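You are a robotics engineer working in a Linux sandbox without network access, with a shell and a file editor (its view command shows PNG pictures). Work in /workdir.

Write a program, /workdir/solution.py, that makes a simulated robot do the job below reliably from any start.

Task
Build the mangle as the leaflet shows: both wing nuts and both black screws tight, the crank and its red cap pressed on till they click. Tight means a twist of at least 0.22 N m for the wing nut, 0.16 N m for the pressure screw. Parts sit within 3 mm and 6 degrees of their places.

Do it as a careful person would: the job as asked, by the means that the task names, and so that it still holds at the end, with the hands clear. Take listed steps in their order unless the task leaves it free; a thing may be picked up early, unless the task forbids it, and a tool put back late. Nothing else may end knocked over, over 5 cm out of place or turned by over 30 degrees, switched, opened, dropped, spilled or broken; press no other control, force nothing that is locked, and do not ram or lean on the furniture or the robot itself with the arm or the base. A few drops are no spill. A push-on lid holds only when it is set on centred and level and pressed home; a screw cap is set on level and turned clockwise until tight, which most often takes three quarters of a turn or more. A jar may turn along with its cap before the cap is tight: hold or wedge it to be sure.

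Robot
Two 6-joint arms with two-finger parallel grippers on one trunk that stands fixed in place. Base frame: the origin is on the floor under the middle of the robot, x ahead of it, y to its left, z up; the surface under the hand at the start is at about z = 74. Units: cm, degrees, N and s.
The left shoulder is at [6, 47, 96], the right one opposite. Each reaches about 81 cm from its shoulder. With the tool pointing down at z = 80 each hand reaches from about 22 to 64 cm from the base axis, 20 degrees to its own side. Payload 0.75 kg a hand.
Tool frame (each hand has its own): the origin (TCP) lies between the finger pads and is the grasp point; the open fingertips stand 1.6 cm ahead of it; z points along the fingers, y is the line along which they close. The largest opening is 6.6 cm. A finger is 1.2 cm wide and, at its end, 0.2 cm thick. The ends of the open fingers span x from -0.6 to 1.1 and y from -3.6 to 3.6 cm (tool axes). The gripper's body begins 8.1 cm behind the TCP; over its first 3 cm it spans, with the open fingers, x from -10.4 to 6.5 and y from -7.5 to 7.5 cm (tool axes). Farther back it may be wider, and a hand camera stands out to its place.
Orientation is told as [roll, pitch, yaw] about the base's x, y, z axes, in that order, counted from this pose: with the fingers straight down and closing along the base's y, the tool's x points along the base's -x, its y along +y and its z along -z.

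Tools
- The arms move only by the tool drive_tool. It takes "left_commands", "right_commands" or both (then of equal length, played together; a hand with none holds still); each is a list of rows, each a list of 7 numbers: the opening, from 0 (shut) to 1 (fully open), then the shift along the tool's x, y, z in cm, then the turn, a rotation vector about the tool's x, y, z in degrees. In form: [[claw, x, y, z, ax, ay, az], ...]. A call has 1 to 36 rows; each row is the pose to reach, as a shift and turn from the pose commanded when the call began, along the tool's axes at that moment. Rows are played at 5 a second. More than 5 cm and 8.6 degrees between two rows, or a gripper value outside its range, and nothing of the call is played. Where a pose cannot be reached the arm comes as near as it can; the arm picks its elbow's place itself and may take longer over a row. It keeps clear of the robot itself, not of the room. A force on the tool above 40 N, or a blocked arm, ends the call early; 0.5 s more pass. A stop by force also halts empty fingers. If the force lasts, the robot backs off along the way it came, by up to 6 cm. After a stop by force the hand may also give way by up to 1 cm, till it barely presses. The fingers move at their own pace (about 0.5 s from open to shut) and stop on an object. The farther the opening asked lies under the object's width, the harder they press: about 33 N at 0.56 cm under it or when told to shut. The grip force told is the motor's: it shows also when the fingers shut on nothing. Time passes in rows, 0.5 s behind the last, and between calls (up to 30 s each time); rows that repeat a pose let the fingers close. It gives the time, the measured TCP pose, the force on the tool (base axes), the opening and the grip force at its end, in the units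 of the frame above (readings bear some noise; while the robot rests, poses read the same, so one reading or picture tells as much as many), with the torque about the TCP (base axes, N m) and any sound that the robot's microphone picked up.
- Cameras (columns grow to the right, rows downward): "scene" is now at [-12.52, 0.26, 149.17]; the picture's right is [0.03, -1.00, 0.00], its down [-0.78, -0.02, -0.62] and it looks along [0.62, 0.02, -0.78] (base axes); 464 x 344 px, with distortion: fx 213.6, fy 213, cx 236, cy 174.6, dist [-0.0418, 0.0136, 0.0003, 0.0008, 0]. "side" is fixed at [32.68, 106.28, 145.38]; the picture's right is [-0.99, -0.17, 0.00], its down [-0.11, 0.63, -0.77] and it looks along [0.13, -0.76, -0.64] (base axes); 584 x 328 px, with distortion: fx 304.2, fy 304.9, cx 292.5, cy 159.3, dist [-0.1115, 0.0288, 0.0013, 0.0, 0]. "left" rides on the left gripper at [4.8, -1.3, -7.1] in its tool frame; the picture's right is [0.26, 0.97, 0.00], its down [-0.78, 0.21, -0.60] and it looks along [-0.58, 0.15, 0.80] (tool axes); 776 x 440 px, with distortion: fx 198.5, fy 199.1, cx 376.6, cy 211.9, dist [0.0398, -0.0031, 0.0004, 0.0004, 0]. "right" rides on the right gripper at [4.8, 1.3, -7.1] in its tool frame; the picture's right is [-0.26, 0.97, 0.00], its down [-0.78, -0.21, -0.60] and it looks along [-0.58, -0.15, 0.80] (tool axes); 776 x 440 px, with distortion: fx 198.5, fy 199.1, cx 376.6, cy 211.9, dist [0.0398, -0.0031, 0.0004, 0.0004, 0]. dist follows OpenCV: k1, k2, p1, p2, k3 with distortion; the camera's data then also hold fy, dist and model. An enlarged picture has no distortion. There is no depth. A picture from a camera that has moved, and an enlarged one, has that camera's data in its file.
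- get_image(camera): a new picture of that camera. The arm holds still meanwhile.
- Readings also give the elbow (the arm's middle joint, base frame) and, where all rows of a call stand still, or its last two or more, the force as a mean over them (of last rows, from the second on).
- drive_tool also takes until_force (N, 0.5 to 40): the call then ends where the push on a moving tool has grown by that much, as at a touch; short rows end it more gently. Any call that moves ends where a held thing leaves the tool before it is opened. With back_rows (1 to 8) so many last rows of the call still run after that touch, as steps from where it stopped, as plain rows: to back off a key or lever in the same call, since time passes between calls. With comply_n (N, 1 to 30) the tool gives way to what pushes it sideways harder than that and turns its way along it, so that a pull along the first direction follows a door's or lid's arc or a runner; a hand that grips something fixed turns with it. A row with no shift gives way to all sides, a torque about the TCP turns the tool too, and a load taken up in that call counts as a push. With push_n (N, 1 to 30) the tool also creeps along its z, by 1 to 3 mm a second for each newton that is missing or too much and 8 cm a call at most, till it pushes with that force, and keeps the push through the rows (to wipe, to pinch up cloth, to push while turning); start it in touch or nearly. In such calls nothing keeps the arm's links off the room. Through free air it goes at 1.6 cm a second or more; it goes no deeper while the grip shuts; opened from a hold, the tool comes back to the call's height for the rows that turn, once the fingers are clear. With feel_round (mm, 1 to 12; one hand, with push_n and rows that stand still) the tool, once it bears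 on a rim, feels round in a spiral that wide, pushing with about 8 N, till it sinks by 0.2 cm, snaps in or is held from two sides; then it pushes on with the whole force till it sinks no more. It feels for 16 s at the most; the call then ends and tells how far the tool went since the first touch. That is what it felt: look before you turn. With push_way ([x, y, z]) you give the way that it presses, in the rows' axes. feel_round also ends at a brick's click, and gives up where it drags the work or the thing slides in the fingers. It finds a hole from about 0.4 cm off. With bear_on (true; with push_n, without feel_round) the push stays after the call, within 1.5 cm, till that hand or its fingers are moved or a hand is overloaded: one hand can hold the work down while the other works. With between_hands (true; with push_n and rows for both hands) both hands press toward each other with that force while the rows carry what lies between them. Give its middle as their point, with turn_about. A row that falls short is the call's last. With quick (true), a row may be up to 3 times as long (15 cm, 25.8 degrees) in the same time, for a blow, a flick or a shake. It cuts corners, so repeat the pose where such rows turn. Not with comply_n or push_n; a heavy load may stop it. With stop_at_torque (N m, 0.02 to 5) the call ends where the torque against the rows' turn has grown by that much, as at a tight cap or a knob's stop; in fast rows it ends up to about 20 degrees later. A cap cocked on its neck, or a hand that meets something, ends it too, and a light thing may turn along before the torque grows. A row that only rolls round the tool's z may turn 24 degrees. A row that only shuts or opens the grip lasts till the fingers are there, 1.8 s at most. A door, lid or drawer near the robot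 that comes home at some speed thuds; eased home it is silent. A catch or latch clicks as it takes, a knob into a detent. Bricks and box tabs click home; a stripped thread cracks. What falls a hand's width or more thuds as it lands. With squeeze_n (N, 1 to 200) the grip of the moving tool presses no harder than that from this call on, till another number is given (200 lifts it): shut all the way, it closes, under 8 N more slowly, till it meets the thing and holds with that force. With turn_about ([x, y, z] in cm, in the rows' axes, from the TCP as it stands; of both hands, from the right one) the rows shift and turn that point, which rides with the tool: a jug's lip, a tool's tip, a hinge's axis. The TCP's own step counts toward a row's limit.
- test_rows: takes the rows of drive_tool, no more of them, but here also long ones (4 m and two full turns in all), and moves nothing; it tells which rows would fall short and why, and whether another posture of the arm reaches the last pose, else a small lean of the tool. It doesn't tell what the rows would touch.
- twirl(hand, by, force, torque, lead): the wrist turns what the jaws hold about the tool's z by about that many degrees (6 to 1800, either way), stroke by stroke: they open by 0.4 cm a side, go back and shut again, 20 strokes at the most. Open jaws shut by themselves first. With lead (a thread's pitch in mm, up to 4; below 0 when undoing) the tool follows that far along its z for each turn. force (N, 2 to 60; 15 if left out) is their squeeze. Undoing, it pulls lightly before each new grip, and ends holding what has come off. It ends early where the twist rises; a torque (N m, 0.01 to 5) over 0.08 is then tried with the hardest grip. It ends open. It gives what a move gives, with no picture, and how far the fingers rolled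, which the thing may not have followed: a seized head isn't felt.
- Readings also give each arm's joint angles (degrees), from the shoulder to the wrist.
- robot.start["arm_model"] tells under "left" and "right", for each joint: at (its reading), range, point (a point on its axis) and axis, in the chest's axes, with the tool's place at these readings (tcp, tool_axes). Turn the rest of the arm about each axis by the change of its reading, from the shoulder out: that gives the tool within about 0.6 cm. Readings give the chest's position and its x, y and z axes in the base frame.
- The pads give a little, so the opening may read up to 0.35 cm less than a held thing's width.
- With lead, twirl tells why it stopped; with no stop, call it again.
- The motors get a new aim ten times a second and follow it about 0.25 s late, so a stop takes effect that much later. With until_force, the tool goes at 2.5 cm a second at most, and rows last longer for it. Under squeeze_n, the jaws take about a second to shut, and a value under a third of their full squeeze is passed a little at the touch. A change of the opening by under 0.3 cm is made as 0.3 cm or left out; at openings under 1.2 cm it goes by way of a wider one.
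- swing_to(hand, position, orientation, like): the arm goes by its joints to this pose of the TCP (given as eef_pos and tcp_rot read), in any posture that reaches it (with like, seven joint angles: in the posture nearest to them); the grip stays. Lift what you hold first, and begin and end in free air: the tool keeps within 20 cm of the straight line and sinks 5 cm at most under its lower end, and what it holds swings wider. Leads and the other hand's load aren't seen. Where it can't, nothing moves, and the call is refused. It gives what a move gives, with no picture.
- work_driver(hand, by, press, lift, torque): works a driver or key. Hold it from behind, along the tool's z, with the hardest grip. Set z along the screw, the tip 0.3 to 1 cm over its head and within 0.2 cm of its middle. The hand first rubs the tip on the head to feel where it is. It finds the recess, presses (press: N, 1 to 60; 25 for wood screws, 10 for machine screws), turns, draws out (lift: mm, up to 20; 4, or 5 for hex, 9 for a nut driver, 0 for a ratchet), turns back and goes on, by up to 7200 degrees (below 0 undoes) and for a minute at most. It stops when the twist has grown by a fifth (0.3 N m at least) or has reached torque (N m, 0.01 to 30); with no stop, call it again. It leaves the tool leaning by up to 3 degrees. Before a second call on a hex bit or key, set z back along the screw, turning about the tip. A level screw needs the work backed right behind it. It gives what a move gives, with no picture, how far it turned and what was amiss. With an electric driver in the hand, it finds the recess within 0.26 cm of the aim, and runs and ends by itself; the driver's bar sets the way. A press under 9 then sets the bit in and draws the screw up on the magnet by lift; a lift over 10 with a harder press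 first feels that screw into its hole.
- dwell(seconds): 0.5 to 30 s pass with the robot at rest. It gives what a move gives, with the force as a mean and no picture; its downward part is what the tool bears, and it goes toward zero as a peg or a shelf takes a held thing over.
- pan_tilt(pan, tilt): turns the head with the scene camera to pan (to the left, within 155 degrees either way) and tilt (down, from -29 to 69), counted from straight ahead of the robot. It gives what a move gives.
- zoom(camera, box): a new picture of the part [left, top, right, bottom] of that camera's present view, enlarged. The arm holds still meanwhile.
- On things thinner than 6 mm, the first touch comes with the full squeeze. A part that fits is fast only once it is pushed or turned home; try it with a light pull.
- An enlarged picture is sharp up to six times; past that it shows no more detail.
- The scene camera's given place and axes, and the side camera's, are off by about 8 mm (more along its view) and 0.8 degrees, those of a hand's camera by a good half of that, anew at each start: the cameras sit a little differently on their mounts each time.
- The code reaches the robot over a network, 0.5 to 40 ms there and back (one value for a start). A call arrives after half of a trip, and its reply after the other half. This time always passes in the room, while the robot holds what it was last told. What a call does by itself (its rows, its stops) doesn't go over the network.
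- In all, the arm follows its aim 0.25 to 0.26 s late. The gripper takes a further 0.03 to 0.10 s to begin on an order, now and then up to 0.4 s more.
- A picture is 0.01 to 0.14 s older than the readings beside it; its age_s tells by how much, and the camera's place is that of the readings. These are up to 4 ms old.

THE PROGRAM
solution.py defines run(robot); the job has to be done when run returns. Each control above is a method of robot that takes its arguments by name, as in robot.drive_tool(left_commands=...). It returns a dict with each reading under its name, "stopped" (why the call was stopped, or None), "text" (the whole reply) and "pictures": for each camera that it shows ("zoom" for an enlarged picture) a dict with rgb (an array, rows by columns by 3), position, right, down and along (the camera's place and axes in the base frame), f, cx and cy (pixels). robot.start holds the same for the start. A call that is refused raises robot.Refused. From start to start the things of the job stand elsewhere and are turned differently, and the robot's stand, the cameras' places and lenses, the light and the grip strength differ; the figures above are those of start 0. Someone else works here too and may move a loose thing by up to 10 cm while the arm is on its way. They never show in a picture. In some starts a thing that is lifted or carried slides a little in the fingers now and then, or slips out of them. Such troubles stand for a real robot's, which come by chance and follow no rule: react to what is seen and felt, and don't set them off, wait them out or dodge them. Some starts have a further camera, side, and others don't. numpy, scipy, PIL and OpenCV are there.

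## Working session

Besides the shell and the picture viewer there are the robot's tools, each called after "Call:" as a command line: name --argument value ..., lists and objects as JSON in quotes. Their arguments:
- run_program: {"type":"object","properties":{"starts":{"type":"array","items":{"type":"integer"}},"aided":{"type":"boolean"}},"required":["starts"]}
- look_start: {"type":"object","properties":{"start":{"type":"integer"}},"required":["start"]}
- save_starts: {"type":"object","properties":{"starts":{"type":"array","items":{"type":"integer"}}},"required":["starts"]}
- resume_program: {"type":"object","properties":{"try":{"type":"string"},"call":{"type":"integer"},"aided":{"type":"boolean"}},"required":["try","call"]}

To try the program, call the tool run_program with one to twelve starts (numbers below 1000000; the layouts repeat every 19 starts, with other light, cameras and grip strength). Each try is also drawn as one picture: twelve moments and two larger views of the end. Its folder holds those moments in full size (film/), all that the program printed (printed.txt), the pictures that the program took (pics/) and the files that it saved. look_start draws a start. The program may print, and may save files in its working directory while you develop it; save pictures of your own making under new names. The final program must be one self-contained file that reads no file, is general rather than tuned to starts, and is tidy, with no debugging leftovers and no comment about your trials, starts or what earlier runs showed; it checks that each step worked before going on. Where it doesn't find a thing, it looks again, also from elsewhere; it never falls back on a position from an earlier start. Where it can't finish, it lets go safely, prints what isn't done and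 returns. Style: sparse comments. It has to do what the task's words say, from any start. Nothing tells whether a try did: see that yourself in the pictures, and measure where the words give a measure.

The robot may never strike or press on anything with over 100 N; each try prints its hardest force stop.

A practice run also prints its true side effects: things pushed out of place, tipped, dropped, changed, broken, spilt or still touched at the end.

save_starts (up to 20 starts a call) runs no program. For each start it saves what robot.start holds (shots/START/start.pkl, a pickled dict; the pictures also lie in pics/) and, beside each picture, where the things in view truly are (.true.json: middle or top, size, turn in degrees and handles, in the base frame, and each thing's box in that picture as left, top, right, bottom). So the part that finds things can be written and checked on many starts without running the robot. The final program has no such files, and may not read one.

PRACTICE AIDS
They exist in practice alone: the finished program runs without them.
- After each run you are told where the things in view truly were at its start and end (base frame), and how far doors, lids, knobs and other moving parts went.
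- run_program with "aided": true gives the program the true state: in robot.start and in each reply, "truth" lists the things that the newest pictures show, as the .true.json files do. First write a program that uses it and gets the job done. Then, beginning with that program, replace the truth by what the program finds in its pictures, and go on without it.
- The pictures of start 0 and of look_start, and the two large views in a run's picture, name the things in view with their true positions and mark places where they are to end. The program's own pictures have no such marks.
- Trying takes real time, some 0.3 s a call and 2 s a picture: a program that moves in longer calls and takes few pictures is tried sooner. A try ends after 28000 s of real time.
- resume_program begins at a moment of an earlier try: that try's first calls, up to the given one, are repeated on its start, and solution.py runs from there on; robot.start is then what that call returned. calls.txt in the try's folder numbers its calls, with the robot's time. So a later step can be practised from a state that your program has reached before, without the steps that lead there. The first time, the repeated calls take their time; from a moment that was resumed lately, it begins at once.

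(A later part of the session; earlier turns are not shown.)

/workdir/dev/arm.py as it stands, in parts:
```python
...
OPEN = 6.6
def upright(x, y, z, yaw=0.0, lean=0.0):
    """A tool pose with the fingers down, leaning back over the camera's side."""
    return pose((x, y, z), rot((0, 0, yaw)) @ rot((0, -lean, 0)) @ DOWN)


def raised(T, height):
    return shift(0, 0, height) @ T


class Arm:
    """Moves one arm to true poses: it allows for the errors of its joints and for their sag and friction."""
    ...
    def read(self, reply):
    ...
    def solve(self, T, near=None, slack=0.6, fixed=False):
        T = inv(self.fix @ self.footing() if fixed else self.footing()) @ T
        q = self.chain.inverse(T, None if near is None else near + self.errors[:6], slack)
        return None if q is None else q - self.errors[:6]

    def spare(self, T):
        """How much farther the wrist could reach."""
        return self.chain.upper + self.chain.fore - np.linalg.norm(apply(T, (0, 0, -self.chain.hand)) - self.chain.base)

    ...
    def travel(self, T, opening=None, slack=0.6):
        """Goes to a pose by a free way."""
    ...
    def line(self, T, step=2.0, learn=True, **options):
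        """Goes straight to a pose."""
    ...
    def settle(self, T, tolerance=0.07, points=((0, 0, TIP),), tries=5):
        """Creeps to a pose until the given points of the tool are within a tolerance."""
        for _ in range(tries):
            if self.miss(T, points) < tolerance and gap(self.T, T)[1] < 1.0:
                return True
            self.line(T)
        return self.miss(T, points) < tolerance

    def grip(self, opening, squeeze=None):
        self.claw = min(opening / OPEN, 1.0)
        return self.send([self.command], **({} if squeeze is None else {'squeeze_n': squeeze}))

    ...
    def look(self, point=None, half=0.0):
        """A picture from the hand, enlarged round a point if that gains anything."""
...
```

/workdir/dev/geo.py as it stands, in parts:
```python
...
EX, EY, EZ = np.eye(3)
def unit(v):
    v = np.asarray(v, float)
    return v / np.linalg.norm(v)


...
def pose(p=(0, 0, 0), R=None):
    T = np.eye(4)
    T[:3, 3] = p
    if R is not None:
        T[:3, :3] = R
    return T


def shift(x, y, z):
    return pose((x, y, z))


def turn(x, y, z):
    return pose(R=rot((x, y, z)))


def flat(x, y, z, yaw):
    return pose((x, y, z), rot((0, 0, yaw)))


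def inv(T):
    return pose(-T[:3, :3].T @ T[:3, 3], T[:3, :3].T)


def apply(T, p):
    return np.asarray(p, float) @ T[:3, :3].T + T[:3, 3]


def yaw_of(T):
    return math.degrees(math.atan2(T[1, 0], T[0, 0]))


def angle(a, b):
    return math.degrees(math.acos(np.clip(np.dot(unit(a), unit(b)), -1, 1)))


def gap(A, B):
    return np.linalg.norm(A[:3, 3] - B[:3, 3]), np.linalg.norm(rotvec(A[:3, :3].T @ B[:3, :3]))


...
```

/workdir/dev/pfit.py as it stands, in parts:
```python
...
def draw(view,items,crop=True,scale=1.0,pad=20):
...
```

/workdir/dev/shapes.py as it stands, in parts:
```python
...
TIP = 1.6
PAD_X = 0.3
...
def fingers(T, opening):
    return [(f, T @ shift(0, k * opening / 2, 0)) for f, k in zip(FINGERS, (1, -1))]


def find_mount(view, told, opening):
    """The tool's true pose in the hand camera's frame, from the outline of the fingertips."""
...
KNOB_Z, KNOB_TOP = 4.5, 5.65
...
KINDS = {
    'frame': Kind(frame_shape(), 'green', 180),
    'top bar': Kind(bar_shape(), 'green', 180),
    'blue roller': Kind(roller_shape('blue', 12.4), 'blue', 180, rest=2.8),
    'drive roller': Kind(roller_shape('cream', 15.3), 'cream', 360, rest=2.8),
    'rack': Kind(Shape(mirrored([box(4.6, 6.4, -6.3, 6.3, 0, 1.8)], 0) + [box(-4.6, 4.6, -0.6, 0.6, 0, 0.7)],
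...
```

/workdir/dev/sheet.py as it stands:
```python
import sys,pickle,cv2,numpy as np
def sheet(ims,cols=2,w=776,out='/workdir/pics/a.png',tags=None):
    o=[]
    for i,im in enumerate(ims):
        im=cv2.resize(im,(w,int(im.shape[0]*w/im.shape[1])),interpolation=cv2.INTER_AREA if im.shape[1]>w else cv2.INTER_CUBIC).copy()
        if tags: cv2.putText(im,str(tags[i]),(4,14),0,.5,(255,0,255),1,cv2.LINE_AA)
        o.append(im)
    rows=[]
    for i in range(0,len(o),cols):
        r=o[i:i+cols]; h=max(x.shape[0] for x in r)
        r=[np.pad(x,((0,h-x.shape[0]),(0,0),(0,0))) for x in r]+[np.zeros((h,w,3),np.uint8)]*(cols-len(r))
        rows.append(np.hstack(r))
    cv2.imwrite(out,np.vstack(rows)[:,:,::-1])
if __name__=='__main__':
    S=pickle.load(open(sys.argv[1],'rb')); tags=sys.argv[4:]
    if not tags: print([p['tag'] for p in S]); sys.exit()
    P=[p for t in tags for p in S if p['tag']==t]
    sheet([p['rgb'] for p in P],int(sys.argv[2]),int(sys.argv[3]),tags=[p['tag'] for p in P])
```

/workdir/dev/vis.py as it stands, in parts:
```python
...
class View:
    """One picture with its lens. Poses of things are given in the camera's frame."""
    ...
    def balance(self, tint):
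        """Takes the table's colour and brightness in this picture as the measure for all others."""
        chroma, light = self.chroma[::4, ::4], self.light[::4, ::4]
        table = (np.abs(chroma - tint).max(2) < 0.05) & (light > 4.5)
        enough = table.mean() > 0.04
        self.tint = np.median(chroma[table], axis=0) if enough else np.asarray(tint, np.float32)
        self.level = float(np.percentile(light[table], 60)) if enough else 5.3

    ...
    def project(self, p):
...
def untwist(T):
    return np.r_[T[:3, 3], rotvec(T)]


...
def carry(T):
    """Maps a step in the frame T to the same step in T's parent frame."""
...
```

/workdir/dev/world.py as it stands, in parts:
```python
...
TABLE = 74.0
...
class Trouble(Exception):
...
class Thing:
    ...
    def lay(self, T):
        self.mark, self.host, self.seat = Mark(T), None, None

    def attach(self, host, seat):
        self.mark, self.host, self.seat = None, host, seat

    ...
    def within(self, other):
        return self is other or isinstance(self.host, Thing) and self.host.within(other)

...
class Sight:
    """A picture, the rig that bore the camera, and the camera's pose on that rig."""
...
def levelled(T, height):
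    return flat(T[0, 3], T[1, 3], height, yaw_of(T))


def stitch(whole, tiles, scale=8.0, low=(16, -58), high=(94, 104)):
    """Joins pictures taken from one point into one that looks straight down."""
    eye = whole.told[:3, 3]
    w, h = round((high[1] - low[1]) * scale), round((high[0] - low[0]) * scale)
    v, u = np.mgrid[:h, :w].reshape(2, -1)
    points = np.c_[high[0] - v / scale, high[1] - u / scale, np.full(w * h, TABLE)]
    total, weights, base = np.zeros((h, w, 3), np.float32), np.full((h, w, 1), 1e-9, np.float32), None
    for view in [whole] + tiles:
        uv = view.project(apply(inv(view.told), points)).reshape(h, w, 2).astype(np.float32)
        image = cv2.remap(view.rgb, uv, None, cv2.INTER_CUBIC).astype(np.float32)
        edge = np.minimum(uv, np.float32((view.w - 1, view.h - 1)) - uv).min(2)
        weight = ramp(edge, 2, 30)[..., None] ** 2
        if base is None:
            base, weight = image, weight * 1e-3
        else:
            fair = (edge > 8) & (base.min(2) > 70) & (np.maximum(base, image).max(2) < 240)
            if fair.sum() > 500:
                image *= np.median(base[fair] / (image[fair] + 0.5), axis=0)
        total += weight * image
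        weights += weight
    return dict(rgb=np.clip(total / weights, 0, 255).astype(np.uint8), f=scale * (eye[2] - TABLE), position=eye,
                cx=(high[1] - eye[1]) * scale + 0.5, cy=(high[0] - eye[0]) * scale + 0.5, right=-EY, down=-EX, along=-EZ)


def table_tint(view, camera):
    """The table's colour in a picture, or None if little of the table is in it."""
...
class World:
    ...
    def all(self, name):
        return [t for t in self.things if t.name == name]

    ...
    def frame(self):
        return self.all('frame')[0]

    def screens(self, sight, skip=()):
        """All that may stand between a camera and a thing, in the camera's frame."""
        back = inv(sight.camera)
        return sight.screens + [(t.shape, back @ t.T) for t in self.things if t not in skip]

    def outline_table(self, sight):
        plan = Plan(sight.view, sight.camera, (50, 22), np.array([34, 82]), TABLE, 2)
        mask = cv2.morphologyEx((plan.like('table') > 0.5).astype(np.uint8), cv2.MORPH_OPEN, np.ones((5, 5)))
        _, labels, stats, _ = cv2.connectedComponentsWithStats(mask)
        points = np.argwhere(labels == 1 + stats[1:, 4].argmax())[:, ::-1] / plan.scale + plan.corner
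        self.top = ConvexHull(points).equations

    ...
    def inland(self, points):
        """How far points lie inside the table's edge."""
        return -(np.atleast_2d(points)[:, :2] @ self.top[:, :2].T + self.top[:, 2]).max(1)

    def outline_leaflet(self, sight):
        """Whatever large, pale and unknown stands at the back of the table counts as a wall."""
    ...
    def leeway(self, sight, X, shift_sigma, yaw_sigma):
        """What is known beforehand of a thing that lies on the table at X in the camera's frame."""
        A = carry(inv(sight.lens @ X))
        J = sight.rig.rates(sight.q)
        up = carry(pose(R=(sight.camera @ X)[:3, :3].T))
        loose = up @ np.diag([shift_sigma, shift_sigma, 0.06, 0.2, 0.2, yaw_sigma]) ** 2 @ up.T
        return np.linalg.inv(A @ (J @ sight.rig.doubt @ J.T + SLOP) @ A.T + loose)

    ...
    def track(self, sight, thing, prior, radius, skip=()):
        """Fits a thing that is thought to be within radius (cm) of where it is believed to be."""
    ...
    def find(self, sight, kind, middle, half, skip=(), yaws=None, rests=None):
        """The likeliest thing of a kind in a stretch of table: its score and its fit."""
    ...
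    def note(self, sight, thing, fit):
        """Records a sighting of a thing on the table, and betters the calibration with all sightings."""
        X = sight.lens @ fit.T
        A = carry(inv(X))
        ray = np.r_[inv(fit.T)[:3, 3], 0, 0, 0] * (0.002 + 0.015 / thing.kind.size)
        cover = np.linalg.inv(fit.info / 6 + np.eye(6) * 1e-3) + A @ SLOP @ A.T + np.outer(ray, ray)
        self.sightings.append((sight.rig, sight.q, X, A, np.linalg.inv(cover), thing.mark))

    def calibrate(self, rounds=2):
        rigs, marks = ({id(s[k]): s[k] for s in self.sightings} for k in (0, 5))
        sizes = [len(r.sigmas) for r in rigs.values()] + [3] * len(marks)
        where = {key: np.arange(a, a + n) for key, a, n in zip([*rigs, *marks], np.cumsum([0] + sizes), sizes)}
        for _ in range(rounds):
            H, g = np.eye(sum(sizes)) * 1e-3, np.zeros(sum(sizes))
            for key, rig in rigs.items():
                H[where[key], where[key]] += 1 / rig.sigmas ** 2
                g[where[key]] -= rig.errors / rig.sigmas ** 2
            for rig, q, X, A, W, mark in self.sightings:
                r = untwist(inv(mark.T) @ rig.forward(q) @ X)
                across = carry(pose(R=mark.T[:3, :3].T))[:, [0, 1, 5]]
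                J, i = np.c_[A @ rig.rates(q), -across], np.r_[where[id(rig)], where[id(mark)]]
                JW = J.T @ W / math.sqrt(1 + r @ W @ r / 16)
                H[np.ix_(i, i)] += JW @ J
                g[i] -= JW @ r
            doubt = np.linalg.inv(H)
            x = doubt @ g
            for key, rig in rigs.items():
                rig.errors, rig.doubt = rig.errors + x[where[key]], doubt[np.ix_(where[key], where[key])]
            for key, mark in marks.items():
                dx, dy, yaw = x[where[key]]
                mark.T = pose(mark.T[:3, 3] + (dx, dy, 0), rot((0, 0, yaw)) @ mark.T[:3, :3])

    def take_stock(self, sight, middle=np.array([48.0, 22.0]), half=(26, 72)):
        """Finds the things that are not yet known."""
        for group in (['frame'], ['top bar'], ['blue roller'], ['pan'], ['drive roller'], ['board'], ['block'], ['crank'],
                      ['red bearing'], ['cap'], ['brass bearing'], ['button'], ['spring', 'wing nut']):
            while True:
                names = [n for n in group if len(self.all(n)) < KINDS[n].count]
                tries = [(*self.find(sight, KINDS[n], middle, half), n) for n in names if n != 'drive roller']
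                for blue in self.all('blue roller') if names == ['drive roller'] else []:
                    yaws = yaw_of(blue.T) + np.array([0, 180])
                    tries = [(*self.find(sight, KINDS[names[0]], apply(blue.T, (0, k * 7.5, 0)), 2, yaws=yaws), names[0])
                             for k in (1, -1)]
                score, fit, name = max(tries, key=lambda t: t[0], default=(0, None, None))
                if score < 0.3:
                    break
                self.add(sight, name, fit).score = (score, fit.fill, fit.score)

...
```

```bash
cd /workdir/dev; cat > hands.py <<'E'
from arm import *

# ---------------------------------------------------------------- finding, taking and setting down

ROUND = [(0, 0, yaw) for yaw in range(0, 360, 20)]
ACROSS_X, ACROSS_Y = [(0, 0, 90), (0, 0, -90)], [(0, 0, 0), (0, 0, 180)]
OFF_CENTRE = [(-1.7, 0, 0), (1.7, 0, 180)]

# width, squeeze, height of the fingertips, and the places and bearings of the grasps
HOLDS = {
    'pan': (0.3, 40, 0.6, [(x, y, yaw) for x, _, yaw in OFF_CENTRE for y in (-4.85, 4.85)]),
    'brass bearing': (2.36, 20, 0.9, ACROSS_X),
    'red bearing': (2.36, 20, 1.1, ACROSS_X),
    'drive roller': (4.0, 40, -1.0, OFF_CENTRE),
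    'blue roller': (4.0, 40, -1.0, OFF_CENTRE),
    'spring': (1.94, 15, 1.3, ROUND),
    'button': (2.2, 20, 0.55, ROUND),
    'top bar': (2.6, 40, 0.3, ACROSS_Y),
    'wing nut': (1.62, 25, 0.3, ACROSS_Y),
    'screw': (2.85, 25, KNOB_Z - 0.1, [(0, 0, yaw) for yaw in range(0, 360, 60)]),
    'block': (4.0, 40, 1.4, ACROSS_Y),
    'board': (5.8, 40, 0.25, [(0, 1.1, 0), (0, 1.1, 180)]),
    'crank': (2.32, 40, 0.35, [(0, 0, 180)]),
    'cap': (2.1, 30, 0.4, ROUND),
}
PAN_RIM = [(x, k * 4.85, yaw) for x in (-4, 0, 4) for k in (1, -1) for yaw in (0, 180)] \
    + [(k * 8.35, 0, yaw) for k in (1, -1) for yaw in (90, -90)]


def grasp(x, y, tip, yaw, lean=0.0, pad=PAD_X):
    """The tool's pose, in a thing's frame, with the fingertips at a height."""
    return upright(x, y, tip + 0.6, yaw, lean) @ shift(-pad, 0, 0.6 - TIP)


def grasps(name, leans=(0,)):
    _, _, tip, places = HOLDS[name]
    if name == 'pan' and len(leans) > 1:
        places = PAN_RIM
    pad = 0.0 if name in ('wing nut', 'screw') and len(leans) == 1 else PAD_X
    return [grasp(x, y, tip + 0.004 * abs(lean), yaw, lean, pad) for lean in leans for x, y, yaw in places]


def backed(T, distance):
    return T @ shift(0, 0, -distance)


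class Hands:
    def __init__(self, robot):
        self.robot, self.world = robot, World()
        self.left, self.right = (Arm(robot, side, self.world) for side in ('left', 'right'))
        self.busy, self.scene_tint = None, None

    def use(self, arm):
        """Gives one arm the room above the table."""
        if self.busy not in (None, arm):
            self.stand_aside(self.busy)
        self.busy = arm

    def stand_aside(self, arm, far=False):
        k = 1 if arm is self.left else -1
        arm.travel(upright(15, k * 78, 108, k * 70) if far else upright(35, k * 43, 104))
        self.busy = None

    def overview(self):
        """The whole table as the scene camera sees it, with both arms out of its way."""
        for arm in sorted((self.left, self.right), key=lambda a: a is not self.busy):
            self.stand_aside(arm, far=True)
        self.robot.pan_tilt(pan=14, tilt=52)
        whole = View(self.robot.get_image(camera='scene')['pictures']['scene'])
        tiles = []
        for near, far in ((21, 50), (45, 78)):
            for y in range(-38, 90, 30):
                uv = whole.project(apply(inv(whole.told), box(near, far, y - 18, y + 18, TABLE, TABLE + 2)))
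                window = np.r_[np.maximum(uv.min(0), 0), np.minimum(uv.max(0), (whole.w, whole.h))]
                if (window[2:] - window[:2]).min() > 25:
                    tiles.append(View(self.robot.zoom(camera='scene', box=[int(v) for v in window])['pictures']['zoom']))
        if self.scene_tint is None:
            self.scene_tint = table_tint(whole, whole.told)
        view = View(stitch(whole, tiles), self.scene_tint)
        return Sight(view, self.world.head, whole.told, inv(whole.told) @ view.told)

    def survey(self):
        world, sight = self.world, self.overview()
        world.outline_table(sight)
        world.take_stock(sight)
        self.log('survey', sight, world.things)  #DBG
        if not world.all('frame'):
            raise Trouble('the frame is not to be seen')
        world.calibrate()
        world.outline_leaflet(sight)
        middle = apply(world.frame.T, (0, 0, 6))
        small = np.mean([t.T[:3, 3] for t in world.things if t.kind.size < 6] or [middle], axis=0)
        for arm, aims in ((self.right, (0.6 * middle + 0.4 * small, small, 0.3 * middle + 0.7 * small)),
                          (self.left, (middle + (0, 12, 0), middle, middle))):
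            best = 0.0
            for aim, roll, lean in zip(aims, (0, 70, -70), (35, 15, 45)):
                self.face(arm, aim, 30, lean, roll)
                sight = arm.look()
                fit = find_mount(sight.view, inv(arm.told_mount), arm.opening)
                if fit.score > best:
                    best, arm.mount = fit.score, inv(fit.T)
                if arm.tint is None:
                    arm.tint = table_tint(sight.view, sight.camera)
                sight.view.balance(arm.tint)
                sight.lens, sight.screens = arm.mount, fingers(inv(arm.mount), arm.opening)
                self.register(sight, world.things)
                world.take_stock(sight, aim, 22)
                self.log(f'calibrate {arm.side} mount {fit.score:.2f} {np.round(arm.errors, 1)}', sight, world.things)  #DBG

    def face(self, arm, point, distance, lean=30, roll=0, swing=0, opening=OPEN):
        """Points the hand's camera at a place, from as near to the asked side as the arm can."""
        self.use(arm)
        bearing = math.degrees(math.atan2(*(point - arm.chain.base)[1::-1])) + swing
        cloud = self.world.cloud(arm=arm)
        for more, farther in ((m, f) for f in (0, 6, 12, 20) for m in (0, 10, 20, 30)):
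            T = upright(*point, bearing, min(lean + more, 60)) @ turn(0, 0, roll) @ shift(-2.5, 0, 7 - distance - farther)
            if arm.solve(T, slack=2) is not None and arm.room(T, cloud, opening, arm.load()).min() > 3:
                return arm.travel(T, opening)
        raise Trouble('no place to look from')

    def register(self, sight, things):
        """Fits the things on the table that are well in view, the largest first, and learns from them."""
        for thing in sorted((t for t in things if t.mark and t.name != 'rack'), key=lambda t: -len(t.kind.cloud)):
            X = inv(sight.camera) @ thing.T
            if X[2, 3] < 3 or sight.view.f[0] * thing.kind.size / np.linalg.norm(X[:3, 3]) < 11:
                continue
            prior = self.world.leeway(sight, X, 0.25, 1.5)
            radius = 3 * math.sqrt(np.linalg.inv(prior).diagonal()[:3].max())
            if radius > 0.5 * thing.kind.size + 0.6:
                continue
            fit = self.world.track(sight, thing, prior, radius)
            if fit.score > 0.33 and fit.count > 60:
                self.world.note(sight, thing, fit)
                if radius > 1.5:
                    self.world.calibrate()
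        self.world.calibrate()

    def sight_of(self, arm, thing, margin):
        return arm.look(apply(thing.T, thing.shape.middle), 0.5 * np.linalg.norm(thing.kind.high - thing.kind.low) + margin)

    def spot(self, arm, thing):
        """Finds a thing on the table exactly, from where the hand is. False if it is not near its place."""
        world, kind = self.world, thing.kind
        sight = self.sight_of(arm, thing, 2.5)
        own = [t for t in world.things if t is thing]
        yaws = yaw_of(thing.T) + np.array([-12, 0, 12] if kind.size < 6 else [-4, 0, 4])
        if kind.period == 60:
            yaws = np.arange(0, 60, 12)
        score, fit = world.find(sight, kind, apply(thing.T, thing.shape.middle), 1.6, own, yaws)
        self.log(f'spot {thing.name} {score:.2f}', sight, [thing], fit)  #DBG
        if score < 0.42:
            return False
        self.adopt(sight, thing, fit)
        return True

    def adopt(self, sight, thing, fit):
        """Takes a fit as a thing's place on the table, and as the arm's true pose hereabouts."""
        seen = sight.camera @ fit.T
        if not thing.kind.period:
            spin = turn(0, 0, yaw_of(thing.T) - yaw_of(seen))
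            fit.T, seen = fit.T @ spin, seen @ spin
        d, w = gap(thing.T, levelled(seen, thing.T[2, 3]))
        if thing.mark is None or d > 0.35 or w * thing.kind.size > 15 or not self.world.sighted(thing.mark):
            thing.lay(levelled(seen, TABLE + thing.kind.rest))
        self.world.note(sight, thing, fit)
        self.world.calibrate(1)
        if isinstance(sight.rig, Arm):
            sight.rig.fix = thing.T @ inv(sight.camera @ fit.T)

    def rate(self, arm, T, cloud, opening, load=(), hover=6.0, slack=1.0):
        """How good a pose is to go down to: None if it is out of reach or too close to other things."""
        qs = [arm.solve(P, slack=slack) for P in (T, backed(T, hover))]
        if any(q is None or abs(q[4]) < 12 for q in qs):
            return None
        room = np.min([arm.room(backed(T, d), cloud, opening, load) for d in (0, hover / 2, hover)], axis=0)
        if room[0] < 0.5 or room[1] < 0.2:
            return None
        return (min(room[0], 2.5) + 2 * min(room[1], 1.0) + 0.5 * min(arm.spare(T), 4) - angle(T[:3, 2], -EZ) / 15
                - (abs(qs[0][5]) / 110) ** 2)

    def options(self, arm, thing, candidates, place=None):
        """The grasps that can be made on a thing, the best first, each with the opening to come with."""
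        width = HOLDS[thing.name][0]
        cloud = self.world.cloud([thing])
        found = []
        for G in candidates:
            for extra in (1.8, 0.9):
                opening = min(width + extra, OPEN)
                value = self.rate(arm, (thing.T if place is None else place) @ G, cloud, opening)
                if value is not None:
                    found.append((value + extra, G, opening))
        return sorted(found, key=lambda f: -f[0])

    def take(self, arm, thing, G, opening):
        """Grips a thing and lifts it a little. False if it has to be planned anew."""
        self.use(arm)
        width, squeeze = HOLDS[thing.name][:2]
        planned = thing.T @ G
        heights = [h for h in ((10, 8, 6) if thing.kind.size > 5 else (6,)) if arm.solve(backed(planned, h)) is not None]
        arm.travel(backed(planned, heights[0]), max(opening, 4.6))
        if not self.spot(arm, thing):
            self.recover(thing)
            return False
        T = thing.T @ G
        if gap(T, planned)[0] > 1.5 or self.rate(arm, T, self.world.cloud([thing]), opening, slack=0.4) is None:
            return False
        arm.claw = opening / OPEN
        clear = min(thing.kind.high[2] - apply(G, (0, 0, TIP))[2], 2.0) + 0.5
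        arm.line(backed(T, clear))
        arm.settle(backed(T, clear), 0.15, tries=2)
        arm.line(backed(T, 0.3), 0.6)
        arm.settle(T, 0.08, tries=3)
        before = inv(arm.T) @ thing.T
        arm.grip(0, squeeze)
        self.log(f'take {thing.name} {arm.side} miss {np.round(untwist(inv(T) @ arm.T), 2)} opening {arm.opening}')  #DBG
        if not width - 0.45 < arm.opening < width + 0.45 or arm.opening < 0.08:
            arm.grip(opening)
            arm.line(backed(T, 6))
            return False
        seat = inv(G)
        seat[[0, 2], 3] += (apply(before, G[:3, 3]))[[0, 2]]
        thing.attach(arm, seat)
        arm.line(self.above(arm, arm.T, 4.0))
        return True

    def above(self, arm, T, height):
        """A pose straight above another, or drawn in toward the shoulder where the reach ends."""
        inward = unit((arm.chain.base - T[:3, 3]) * (1, 1, 0))
        poses = (pose(inward * d + height * EZ) @ T for d in np.arange(0, 6, 0.5))
        return next((P for P in poses if arm.solve(P, slack=0.4, fixed=True) is not None), T)

    def free_map(self, skip, avoid=()):
        """A function that gives the distance of points on the table from all things and from the edge."""
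        points = np.vstack([self.world.cloud(skip), *avoid])[:, :2]
        low, size = np.array([10, -70]), (160, 360)
        taken = np.ones(size, bool)
        cells = np.round((points - low) * 2).astype(int)
        taken[tuple(cells[((cells >= 0) & (cells < size)).all(1)].T)] = False
        grid = np.moveaxis(np.mgrid[:size[0], :size[1]], 0, 2).reshape(-1, 2) / 2 + low
        free = np.minimum(ndimage.distance_transform_edt(taken) / 2, self.world.inland(grid).reshape(size) + 0.5)
        return lambda p: free[tuple(np.moveaxis(np.clip(np.round((p[..., :2] - low) * 2).astype(int), 0,
                                                        np.array(size) - 1), -1, 0))]

    def free_places(self, thing, avoid=()):
        """Poses on the table where a thing would lie clear of all others, with their clearance."""
        kind = thing.kind
        free = self.free_map([t for t in self.world.things if t.within(thing)], avoid)
        grid = np.mgrid[22:64:1.5, -30:96:1.5].reshape(2, -1).T
        places = []
        for yaw in np.arange(0, kind.period, 30 if kind.size < 6 else 15) if kind.period else [0]:
            outline = apply(turn(0, 0, yaw), kind.cloud)[:, :2]
            outline = outline[np.unique(np.round(outline / 1.5), axis=0, return_index=True)[1]]
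            room = free(grid[:, None] + outline).min(1)
            places += [(r, flat(*p, TABLE + kind.rest, yaw)) for p, r in zip(grid[room > 2], room[room > 2])]
        return places

    def plan_shift(self, thing, arms, places, usable=lambda place: True):
        """Chooses an arm, a grasp and the first of some places that the thing can be taken to."""
        cloud = self.world.cloud([t for t in self.world.things if t.within(thing)])
        every = [(value, arm, G, opening) for arm in arms
                 for value, G, opening in self.options(arm, thing, grasps(thing.name, (0, 12, 24, 35, 45, -12, -22)))]
        every.sort(key=lambda option: -option[0])
        spins = (0,) if thing.kind.period == 360 else (0, 180) if thing.kind.period else range(0, 360, 30)
        best, rated = None, 0
        for rank, place in enumerate(places):
            reached = [(value, arm, G, opening, P) for value, arm, G, opening in every[:24]
                       for P in (place @ turn(0, 0, s) for s in spins) if arm.spare(P @ G) > 1.2]
            if not reached or not usable(place):
                continue
            for value, arm, G, opening, P in reached[:40]:
                there = self.rate(arm, P @ G, cloud, opening, hover=4.0)
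                if there is not None and (best is None or value + there - 0.2 * rated > best[0]):
                    best = (value + there - 0.2 * rated, arm, G, opening, P)
            rated += best is not None
            if rated > 5:
                break
        if best is None:
            raise Trouble(f'no way to move the {thing.name}')
        return best[1:]

    def set_down(self, arm, thing, place, opening):
        """Sets a held thing on the table. False if it was lost on the way."""
        arm.travel(self.above(arm, place @ inv(thing.seat), 3.5))
        if not self.holds(arm, thing):
            return False
        T = place @ inv(thing.seat)
        arm.line(raised(T, 0.7))
        arm.line(raised(T, -0.1), 0.3)
        arm.settle(raised(T, -0.1), 0.2, tries=1)
        seen = thing.T
        arm.grip(opening)
        thing.lay(levelled(seen, TABLE + thing.kind.rest))
        arm.line(backed(arm.T, 4.0))
        return True

    def holds(self, arm, thing, sight=None):
        """Checks that a thing is still in the hand, and finds how it sits there."""
        width = HOLDS[thing.name][0]
        if arm.opening < max(width - 0.6, 0.08):
            return False
        sight = sight or self.sight_of(arm, thing, 1.0)
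        A = carry(inv(thing.seat))
        prior = np.linalg.inv(A @ np.diag([0.2, 0.04, 0.15, 1.0, 3.0, 1.0]) ** 2 @ A.T)
        fit = self.world.track(sight, thing, prior, 0.35)
        self.log(f'holds {thing.name} {fit.score:.2f} {np.round(untwist(sight.lens @ fit.T @ inv(thing.seat)), 2)}', sight, [thing], fit)  #DBG
        if fit.score > 0.25:
            thing.seat = sight.lens @ fit.T
        return True

    def shift_thing(self, thing, arms, places, usable=lambda place: True):
        """Moves a thing to another place on the table."""
        for _ in range(5):
            arm, G, opening, place = self.plan_shift(thing, arms, places(), usable)
            self.log(f'shift {thing.name} by {arm.side} to {np.round(place[:2, 3])} {yaw_of(place):.0f} lean {angle(G[:3, 2], -EZ):.0f}')  #DBG
            if self.take(arm, thing, G, opening):
                if self.set_down(arm, thing, place, opening):
                    return
                self.recover(thing)
        raise Trouble(f'the {thing.name} could not be moved')

    def recover(self, thing):
        raise Trouble(f'lost the {thing.name}')
E
python - <<'E'
s=open('world.py').read()
s=s.replace('''    def calibrate(self''','''    def sighted(self, mark):
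        return any(s[5] is mark for s in self.sightings)

    def calibrate(self''')
open('world.py','w').write(s)
E
cat > harness.py <<'E'
# development harness: counts calls, saves states for resume_program, saves debug pictures
import pickle,sys,json,os,traceback
from pfit import draw
from geo import *
np.set_printoptions(precision=2,suppress=True,linewidth=200)
class Proxy:
    def __init__(s,r,n=0): s._r=r; s.n=n; s.start=r.start; s.Refused=r.Refused; s.t=r.start['time']
    def __getattr__(s,k):
        if k.startswith('_'): raise AttributeError(k)
        f=getattr(s._r,k)
        def call(**kw):
            s.n+=1; r=f(**kw); s.t=r.get('time',s.t)
            if r.get('stopped') or 'sound' in r: LOG.write(f"   [{s.n}] {k} stopped={r.get('stopped')} sound={r.get('sound')}\n"); LOG.flush()
            return r
        return call
    def __getstate__(s): return {'n':s.n}
    def __setstate__(s,d): s.__dict__.update(d)
LOG=None; K=[0]
def log(self,text,sight=None,things=(),fit=None):
    tag=''
    if sight is not None:
        K[0]+=1; tag=f' <{K[0]}>'; back=inv(sight.camera); items=[]
        for t in things:
            X=fit.T if fit is not None and t is things[0] else back@t.T
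            items.append((t.shape,X,self.world.screens(sight,[t])))
        cv2.imwrite(f'dbg/{K[0]}.jpg',draw(sight.view,items,False)[:,:,::-1],[1,92])
        cv2.imwrite(f'dbg/{K[0]}r.png',sight.view.rgb[:,:,::-1])
    LOG.write(f'[{self.robot.n} {self.robot.t:.0f}s] {text}{tag}\n'); LOG.flush()
class P(pickle.Pickler):
    def persistent_id(s,o):
        from shapes import KINDS
        for k,v in KINDS.items():
            if o is v: return ('kind',k)
            if o is v.shape: return ('shape',k)
class U(pickle.Unpickler):
    def persistent_load(s,p):
        from shapes import KINDS
        return KINDS[p[1]] if p[0]=='kind' else KINDS[p[1]].shape
def save(job,name):
    for a in (job.left,job.right):
        a.reply={k:v for k,v in a.reply.items() if k!='pictures'}
        for k in ('smooth','chroma','light','rgb'): a.lens.__dict__.pop(k,None)
    P(open(f'state_{name}.pkl','wb')).dump(job); log(job,f'=== saved {name} at call {job.robot.n}')
def load(f): return U(open(f,'rb')).load()
def begin(robot,cls,state=None):
    global LOG
    LOG=open('log.txt','w'); os.makedirs('dbg',exist_ok=True); cls.log=log; cls.save=save
    if state:
        job=load(state); job.robot.__init__(robot,job.robot.n)
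        for a in (job.left,job.right): a.read(robot.start)
        return job
    return cls(Proxy(robot))
E
cat > ../solution.py <<'E'
import sys; sys.path.insert(0,'/workdir/dev')
from hands import *
import harness
def run(robot):
    t0=time.time(); J=harness.begin(robot,Hands); J.survey(); J.save('survey'); print(len(J.world.things),time.time()-t0)
    bar=J.world.all('top bar')[0]
    J.shift_thing(bar,[J.left],lambda:[p for r,p in sorted(J.free_places(bar),key=lambda f:-min(f[0],4)+.05*abs(f[1][1,3]-60)+.1*abs(f[1][0,3]-35))])
    J.save('bar'); print(time.time()-t0)
E
cat > show.py <<'E'
import sys,glob,cv2
from sheet import sheet
d=glob.glob(f'/workdir/runs/{sys.argv[1]}*')[0]; cols=int(sys.argv[2]); w=int(sys.argv[3])
def f(k): return f'{d}/dbg/{k}.png' if k.endswith('r') else f'{d}/dbg/{k}.jpg' if k[0].isdigit() else glob.glob(f'{d}/film/*{k[1:]}*')[0]
sheet([cv2.imread(f(k))[:,:,::-1] for k in sys.argv[4:]],cols,w,tags=sys.argv[4:])
E
```

```text
(no output)
```

Call:
run_program --starts '[7,15]'

```text
start 7: the program crashed; ended at 27 s after 18 calls; force stops 0; side effects: none; picture: runs/016_start7/film.png
truly, at the start (base frame, cm): mangle frame middle [55.6, 11.3, 83.8], turned -84.0 degrees; drip pan middle [60.5, -25.6, 75.0], turned -69.0 degrees; drive roller middle [49.0, 30.0, 76.8], turned -87.0 degrees; pressure roller middle [47.2, 37.5, 76.8], turned -87.0 degrees; top bar middle [37.2, 9.9, 75.3], turned -98.0 degrees; brass bearing middle [30.8, -8.0, 75.1], turned -77.0 degrees; sliding bearing middle [37.1, -5.9, 75.7], turned -81.0 degrees; coil spring middle [41.3, -15.5, 75.4], turned -124.0 degrees; spring button middle [35.0, -22.1, 74.7], turned -85.0 degrees; feed board middle [42.8, 45.6, 74.5], turned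 2.0 degrees; brass bearing middle [32.4, -13.3, 75.1], turned -98.0 degrees; sliding bearing middle [49.2, -4.6, 75.7], turned -92.0 degrees; coil spring middle [31.1, -23.0, 75.4], turned -106.0 degrees; spring button middle [31.9, -29.7, 74.7], turned -78.0 degrees; feed board middle [54.0, 59.1, 74.5], turned -18.0 degrees; wing nut middle [41.2, -10.9, 75.0], turned -10.0 degrees
truly, at the end (base frame, cm): mangle frame middle [55.6, 11.3, 83.8], turned -84.0 degrees; drip pan middle [60.5, -25.6, 75.0], turned -69.0 degrees; drive roller middle [49.0, 30.0, 76.8], turned -87.0 degrees; pressure roller middle [47.2, 37.5, 76.8], turned -87.0 degrees; top bar middle [37.2, 9.9, 75.3], turned -98.0 degrees; brass bearing middle [30.8, -8.0, 75.1], turned -77.0 degrees; sliding bearing middle [37.1, -5.9, 75.7], turned -81.0 degrees; coil spring middle [41.3, -15.5, 75.4], turned -124.0 degrees; spring button middle [35.0, -22.1, 74.7], turned -85.0 degrees; feed board middle [42.8, 45.6, 74.5], turned 2.0 degrees; brass bearing middle [32.4, -13.3, 75.1], turned -98.0 degrees; sliding bearing middle [49.2, -4.6, 75.7], turned -92.0 degrees; coil spring middle [31.1, -23.0, 75.4], turned -106.0 degrees; spring button middle [31.9, -29.7, 74.7], turned -78.0 degrees; feed board middle [54.0, 59.1, 74.5], turned -18.0 degrees; wing nut middle [41.2, -10.9, 75.0], turned -10.0 degrees
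Traceback (most recent call last):
  File "solution.py", line 5, in run
    t0=time.time(); J=harness.begin(robot,Hands); J.survey(); J.save('survey'); print(len(J.world.things),time.time()-t0)
                                                  ~~~~~~~~^^
  File "/workdir/dev/hands.py", line 98, in survey
    sight = arm.look()
  File "/workdir/dev/arm.py", line 276, in look
    reply = self.read(self.robot.get_image(camera=self.side))
  File "/workdir/dev/arm.py", line 36, in read
    self.q = np.array(reply[self.side + '_joint angles'])[[0, 1, 3, 4, 5, 6]]
                      ~~~~~^^^^^^^^^^^^^^^^^^^^^^^^^^^^^
KeyError: 'right_joint angles'

start 15: the program crashed; ended at 31 s after 19 calls; force stops 0; side effects: none; picture: runs/016_start15/film.png
truly, at the start (base frame, cm): mangle frame middle [56.1, 30.5, 83.8], turned -97.0 degrees; drip pan middle [57.3, -7.7, 75.0], turned -82.0 degrees; drive roller middle [52.2, 48.6, 76.8], turned -91.0 degrees; pressure roller middle [50.9, 56.3, 76.8], turned -91.0 degrees; top bar middle [34.8, 31.5, 75.3], turned -100.0 degrees; brass bearing middle [31.7, 12.6, 75.1], turned -89.0 degrees; sliding bearing middle [39.8, 15.3, 75.7], turned -93.0 degrees; coil spring middle [38.8, 0.4, 75.4], turned -88.0 degrees; spring button middle [32.9, 2.2, 74.7], turned -116.0 degrees; feed board middle [60.2, 66.1, 74.5], turned 7.0 degrees; brass bearing middle [31.6, 7.4, 75.1], turned -69.0 degrees; sliding bearing middle [39.4, 10.5, 75.7], turned -86.0 degrees; coil spring middle [43.6, 0.7, 75.4], turned -67.0 degrees; spring button middle [34.4, -2.6, 74.7], turned -116.0 degrees; feed board middle [58.6, 79.5, 74.5], turned 2.0 degrees; wing nut middle [55.6, 7.3, 75.0], turned 5.0 degrees
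truly, at the end (base frame, cm): mangle frame middle [56.1, 30.5, 83.8], turned -97.0 degrees; drip pan middle [57.3, -7.7, 75.0], turned -82.0 degrees; drive roller middle [52.2, 48.6, 76.8], turned -91.0 degrees; pressure roller middle [50.9, 56.3, 76.8], turned -91.0 degrees; top bar middle [34.8, 31.5, 75.3], turned -100.0 degrees; brass bearing middle [31.7, 12.6, 75.1], turned -89.0 degrees; sliding bearing middle [39.8, 15.3, 75.7], turned -93.0 degrees; coil spring middle [38.8, 0.4, 75.4], turned -88.0 degrees; spring button middle [32.9, 2.2, 74.7], turned -116.0 degrees; feed board middle [60.2, 66.1, 74.5], turned 7.0 degrees; brass bearing middle [31.6, 7.4, 75.1], turned -69.0 degrees; sliding bearing middle [39.4, 10.5, 75.7], turned -86.0 degrees; coil spring middle [43.6, 0.7, 75.4], turned -67.0 degrees; spring button middle [34.4, -2.6, 74.7], turned -116.0 degrees; feed board middle [58.6, 79.5, 74.5], turned 2.0 degrees; wing nut middle [55.6, 7.3, 75.0], turned 5.0 degrees
Traceback (most recent call last):
  File "solution.py", line 5, in run
    t0=time.time(); J=harness.begin(robot,Hands); J.survey(); J.save('survey'); print(len(J.world.things),time.time()-t0)
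                                                  ~~~~~~~~^^
  File "/workdir/dev/hands.py", line 98, in survey
    sight = arm.look()
  File "/workdir/dev/arm.py", line 276, in look
    reply = self.read(self.robot.get_image(camera=self.side))
  File "/workdir/dev/arm.py", line 36, in read
    self.q = np.array(reply[self.side + '_joint angles'])[[0, 1, 3, 4, 5, 6]]
                      ~~~~~^^^^^^^^^^^^^^^^^^^^^^^^^^^^^
KeyError: 'right_joint angles'
```

```bash
cd /workdir; ls; ls dev; wc -l dev/*.py; cat solution.py
```

```text
dev
pics
runs
shots
solution.py
start0
__pycache__
arm.py
cal3.pkl
cam8.pkl
ex.py
found13.pkl
fr3.pkl
frameP.pkl
geo.py
hands.py
harness.py
manual.py
mosaic.py
pfit.py
plot.py
shapes.py
sheet.py
show.py
t1.py
t10.py
t11.py
t12.py
t13.py
t14.py
t15.py
t16.py
t17.py
t2.py
t3.py
t4.py
t5.py
t6.py
t7.py
t8.py
t9.py
truth.py
views13.pkl
vis.py
world.py
   284 dev/arm.py
    87 dev/ex.py
   160 dev/geo.py
   322 dev/hands.py
    52 dev/harness.py
    18 dev/manual.py
    17 dev/mosaic.py
    73 dev/pfit.py
    12 dev/plot.py
   160 dev/shapes.py
    18 dev/sheet.py
     5 dev/show.py
    22 dev/t1.py
    34 dev/t10.py
    32 dev/t11.py
    55 dev/t12.py
    30 dev/t13.py
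    18 dev/t14.py
    47 dev/t15.py
    14 dev/t16.py
    30 dev/t17.py
    16 dev/t2.py
    58 dev/t3.py
     9 dev/t4.py
    13 dev/t5.py
    24 dev/t6.py
    38 dev/t7.py
    10 dev/t8.py
    11 dev/t9.py
    21 dev/truth.py
   432 dev/vis.py
   277 dev/world.py
  2399 total
import sys; sys.path.insert(0,'/workdir/dev')
from hands import *
import harness
def run(robot):
    t0=time.time(); J=harness.begin(robot,Hands); J.survey(); J.save('survey'); print(len(J.world.things),time.time()-t0)
    bar=J.world.all('top bar')[0]
    J.shift_thing(bar,[J.left],lambda:[p for r,p in sorted(J.free_places(bar),key=lambda f:-min(f[0],4)+.05*abs(f[1][1,3]-60)+.1*abs(f[1][0,3]-35))])
    J.save('bar'); print(time.time()-t0)
```

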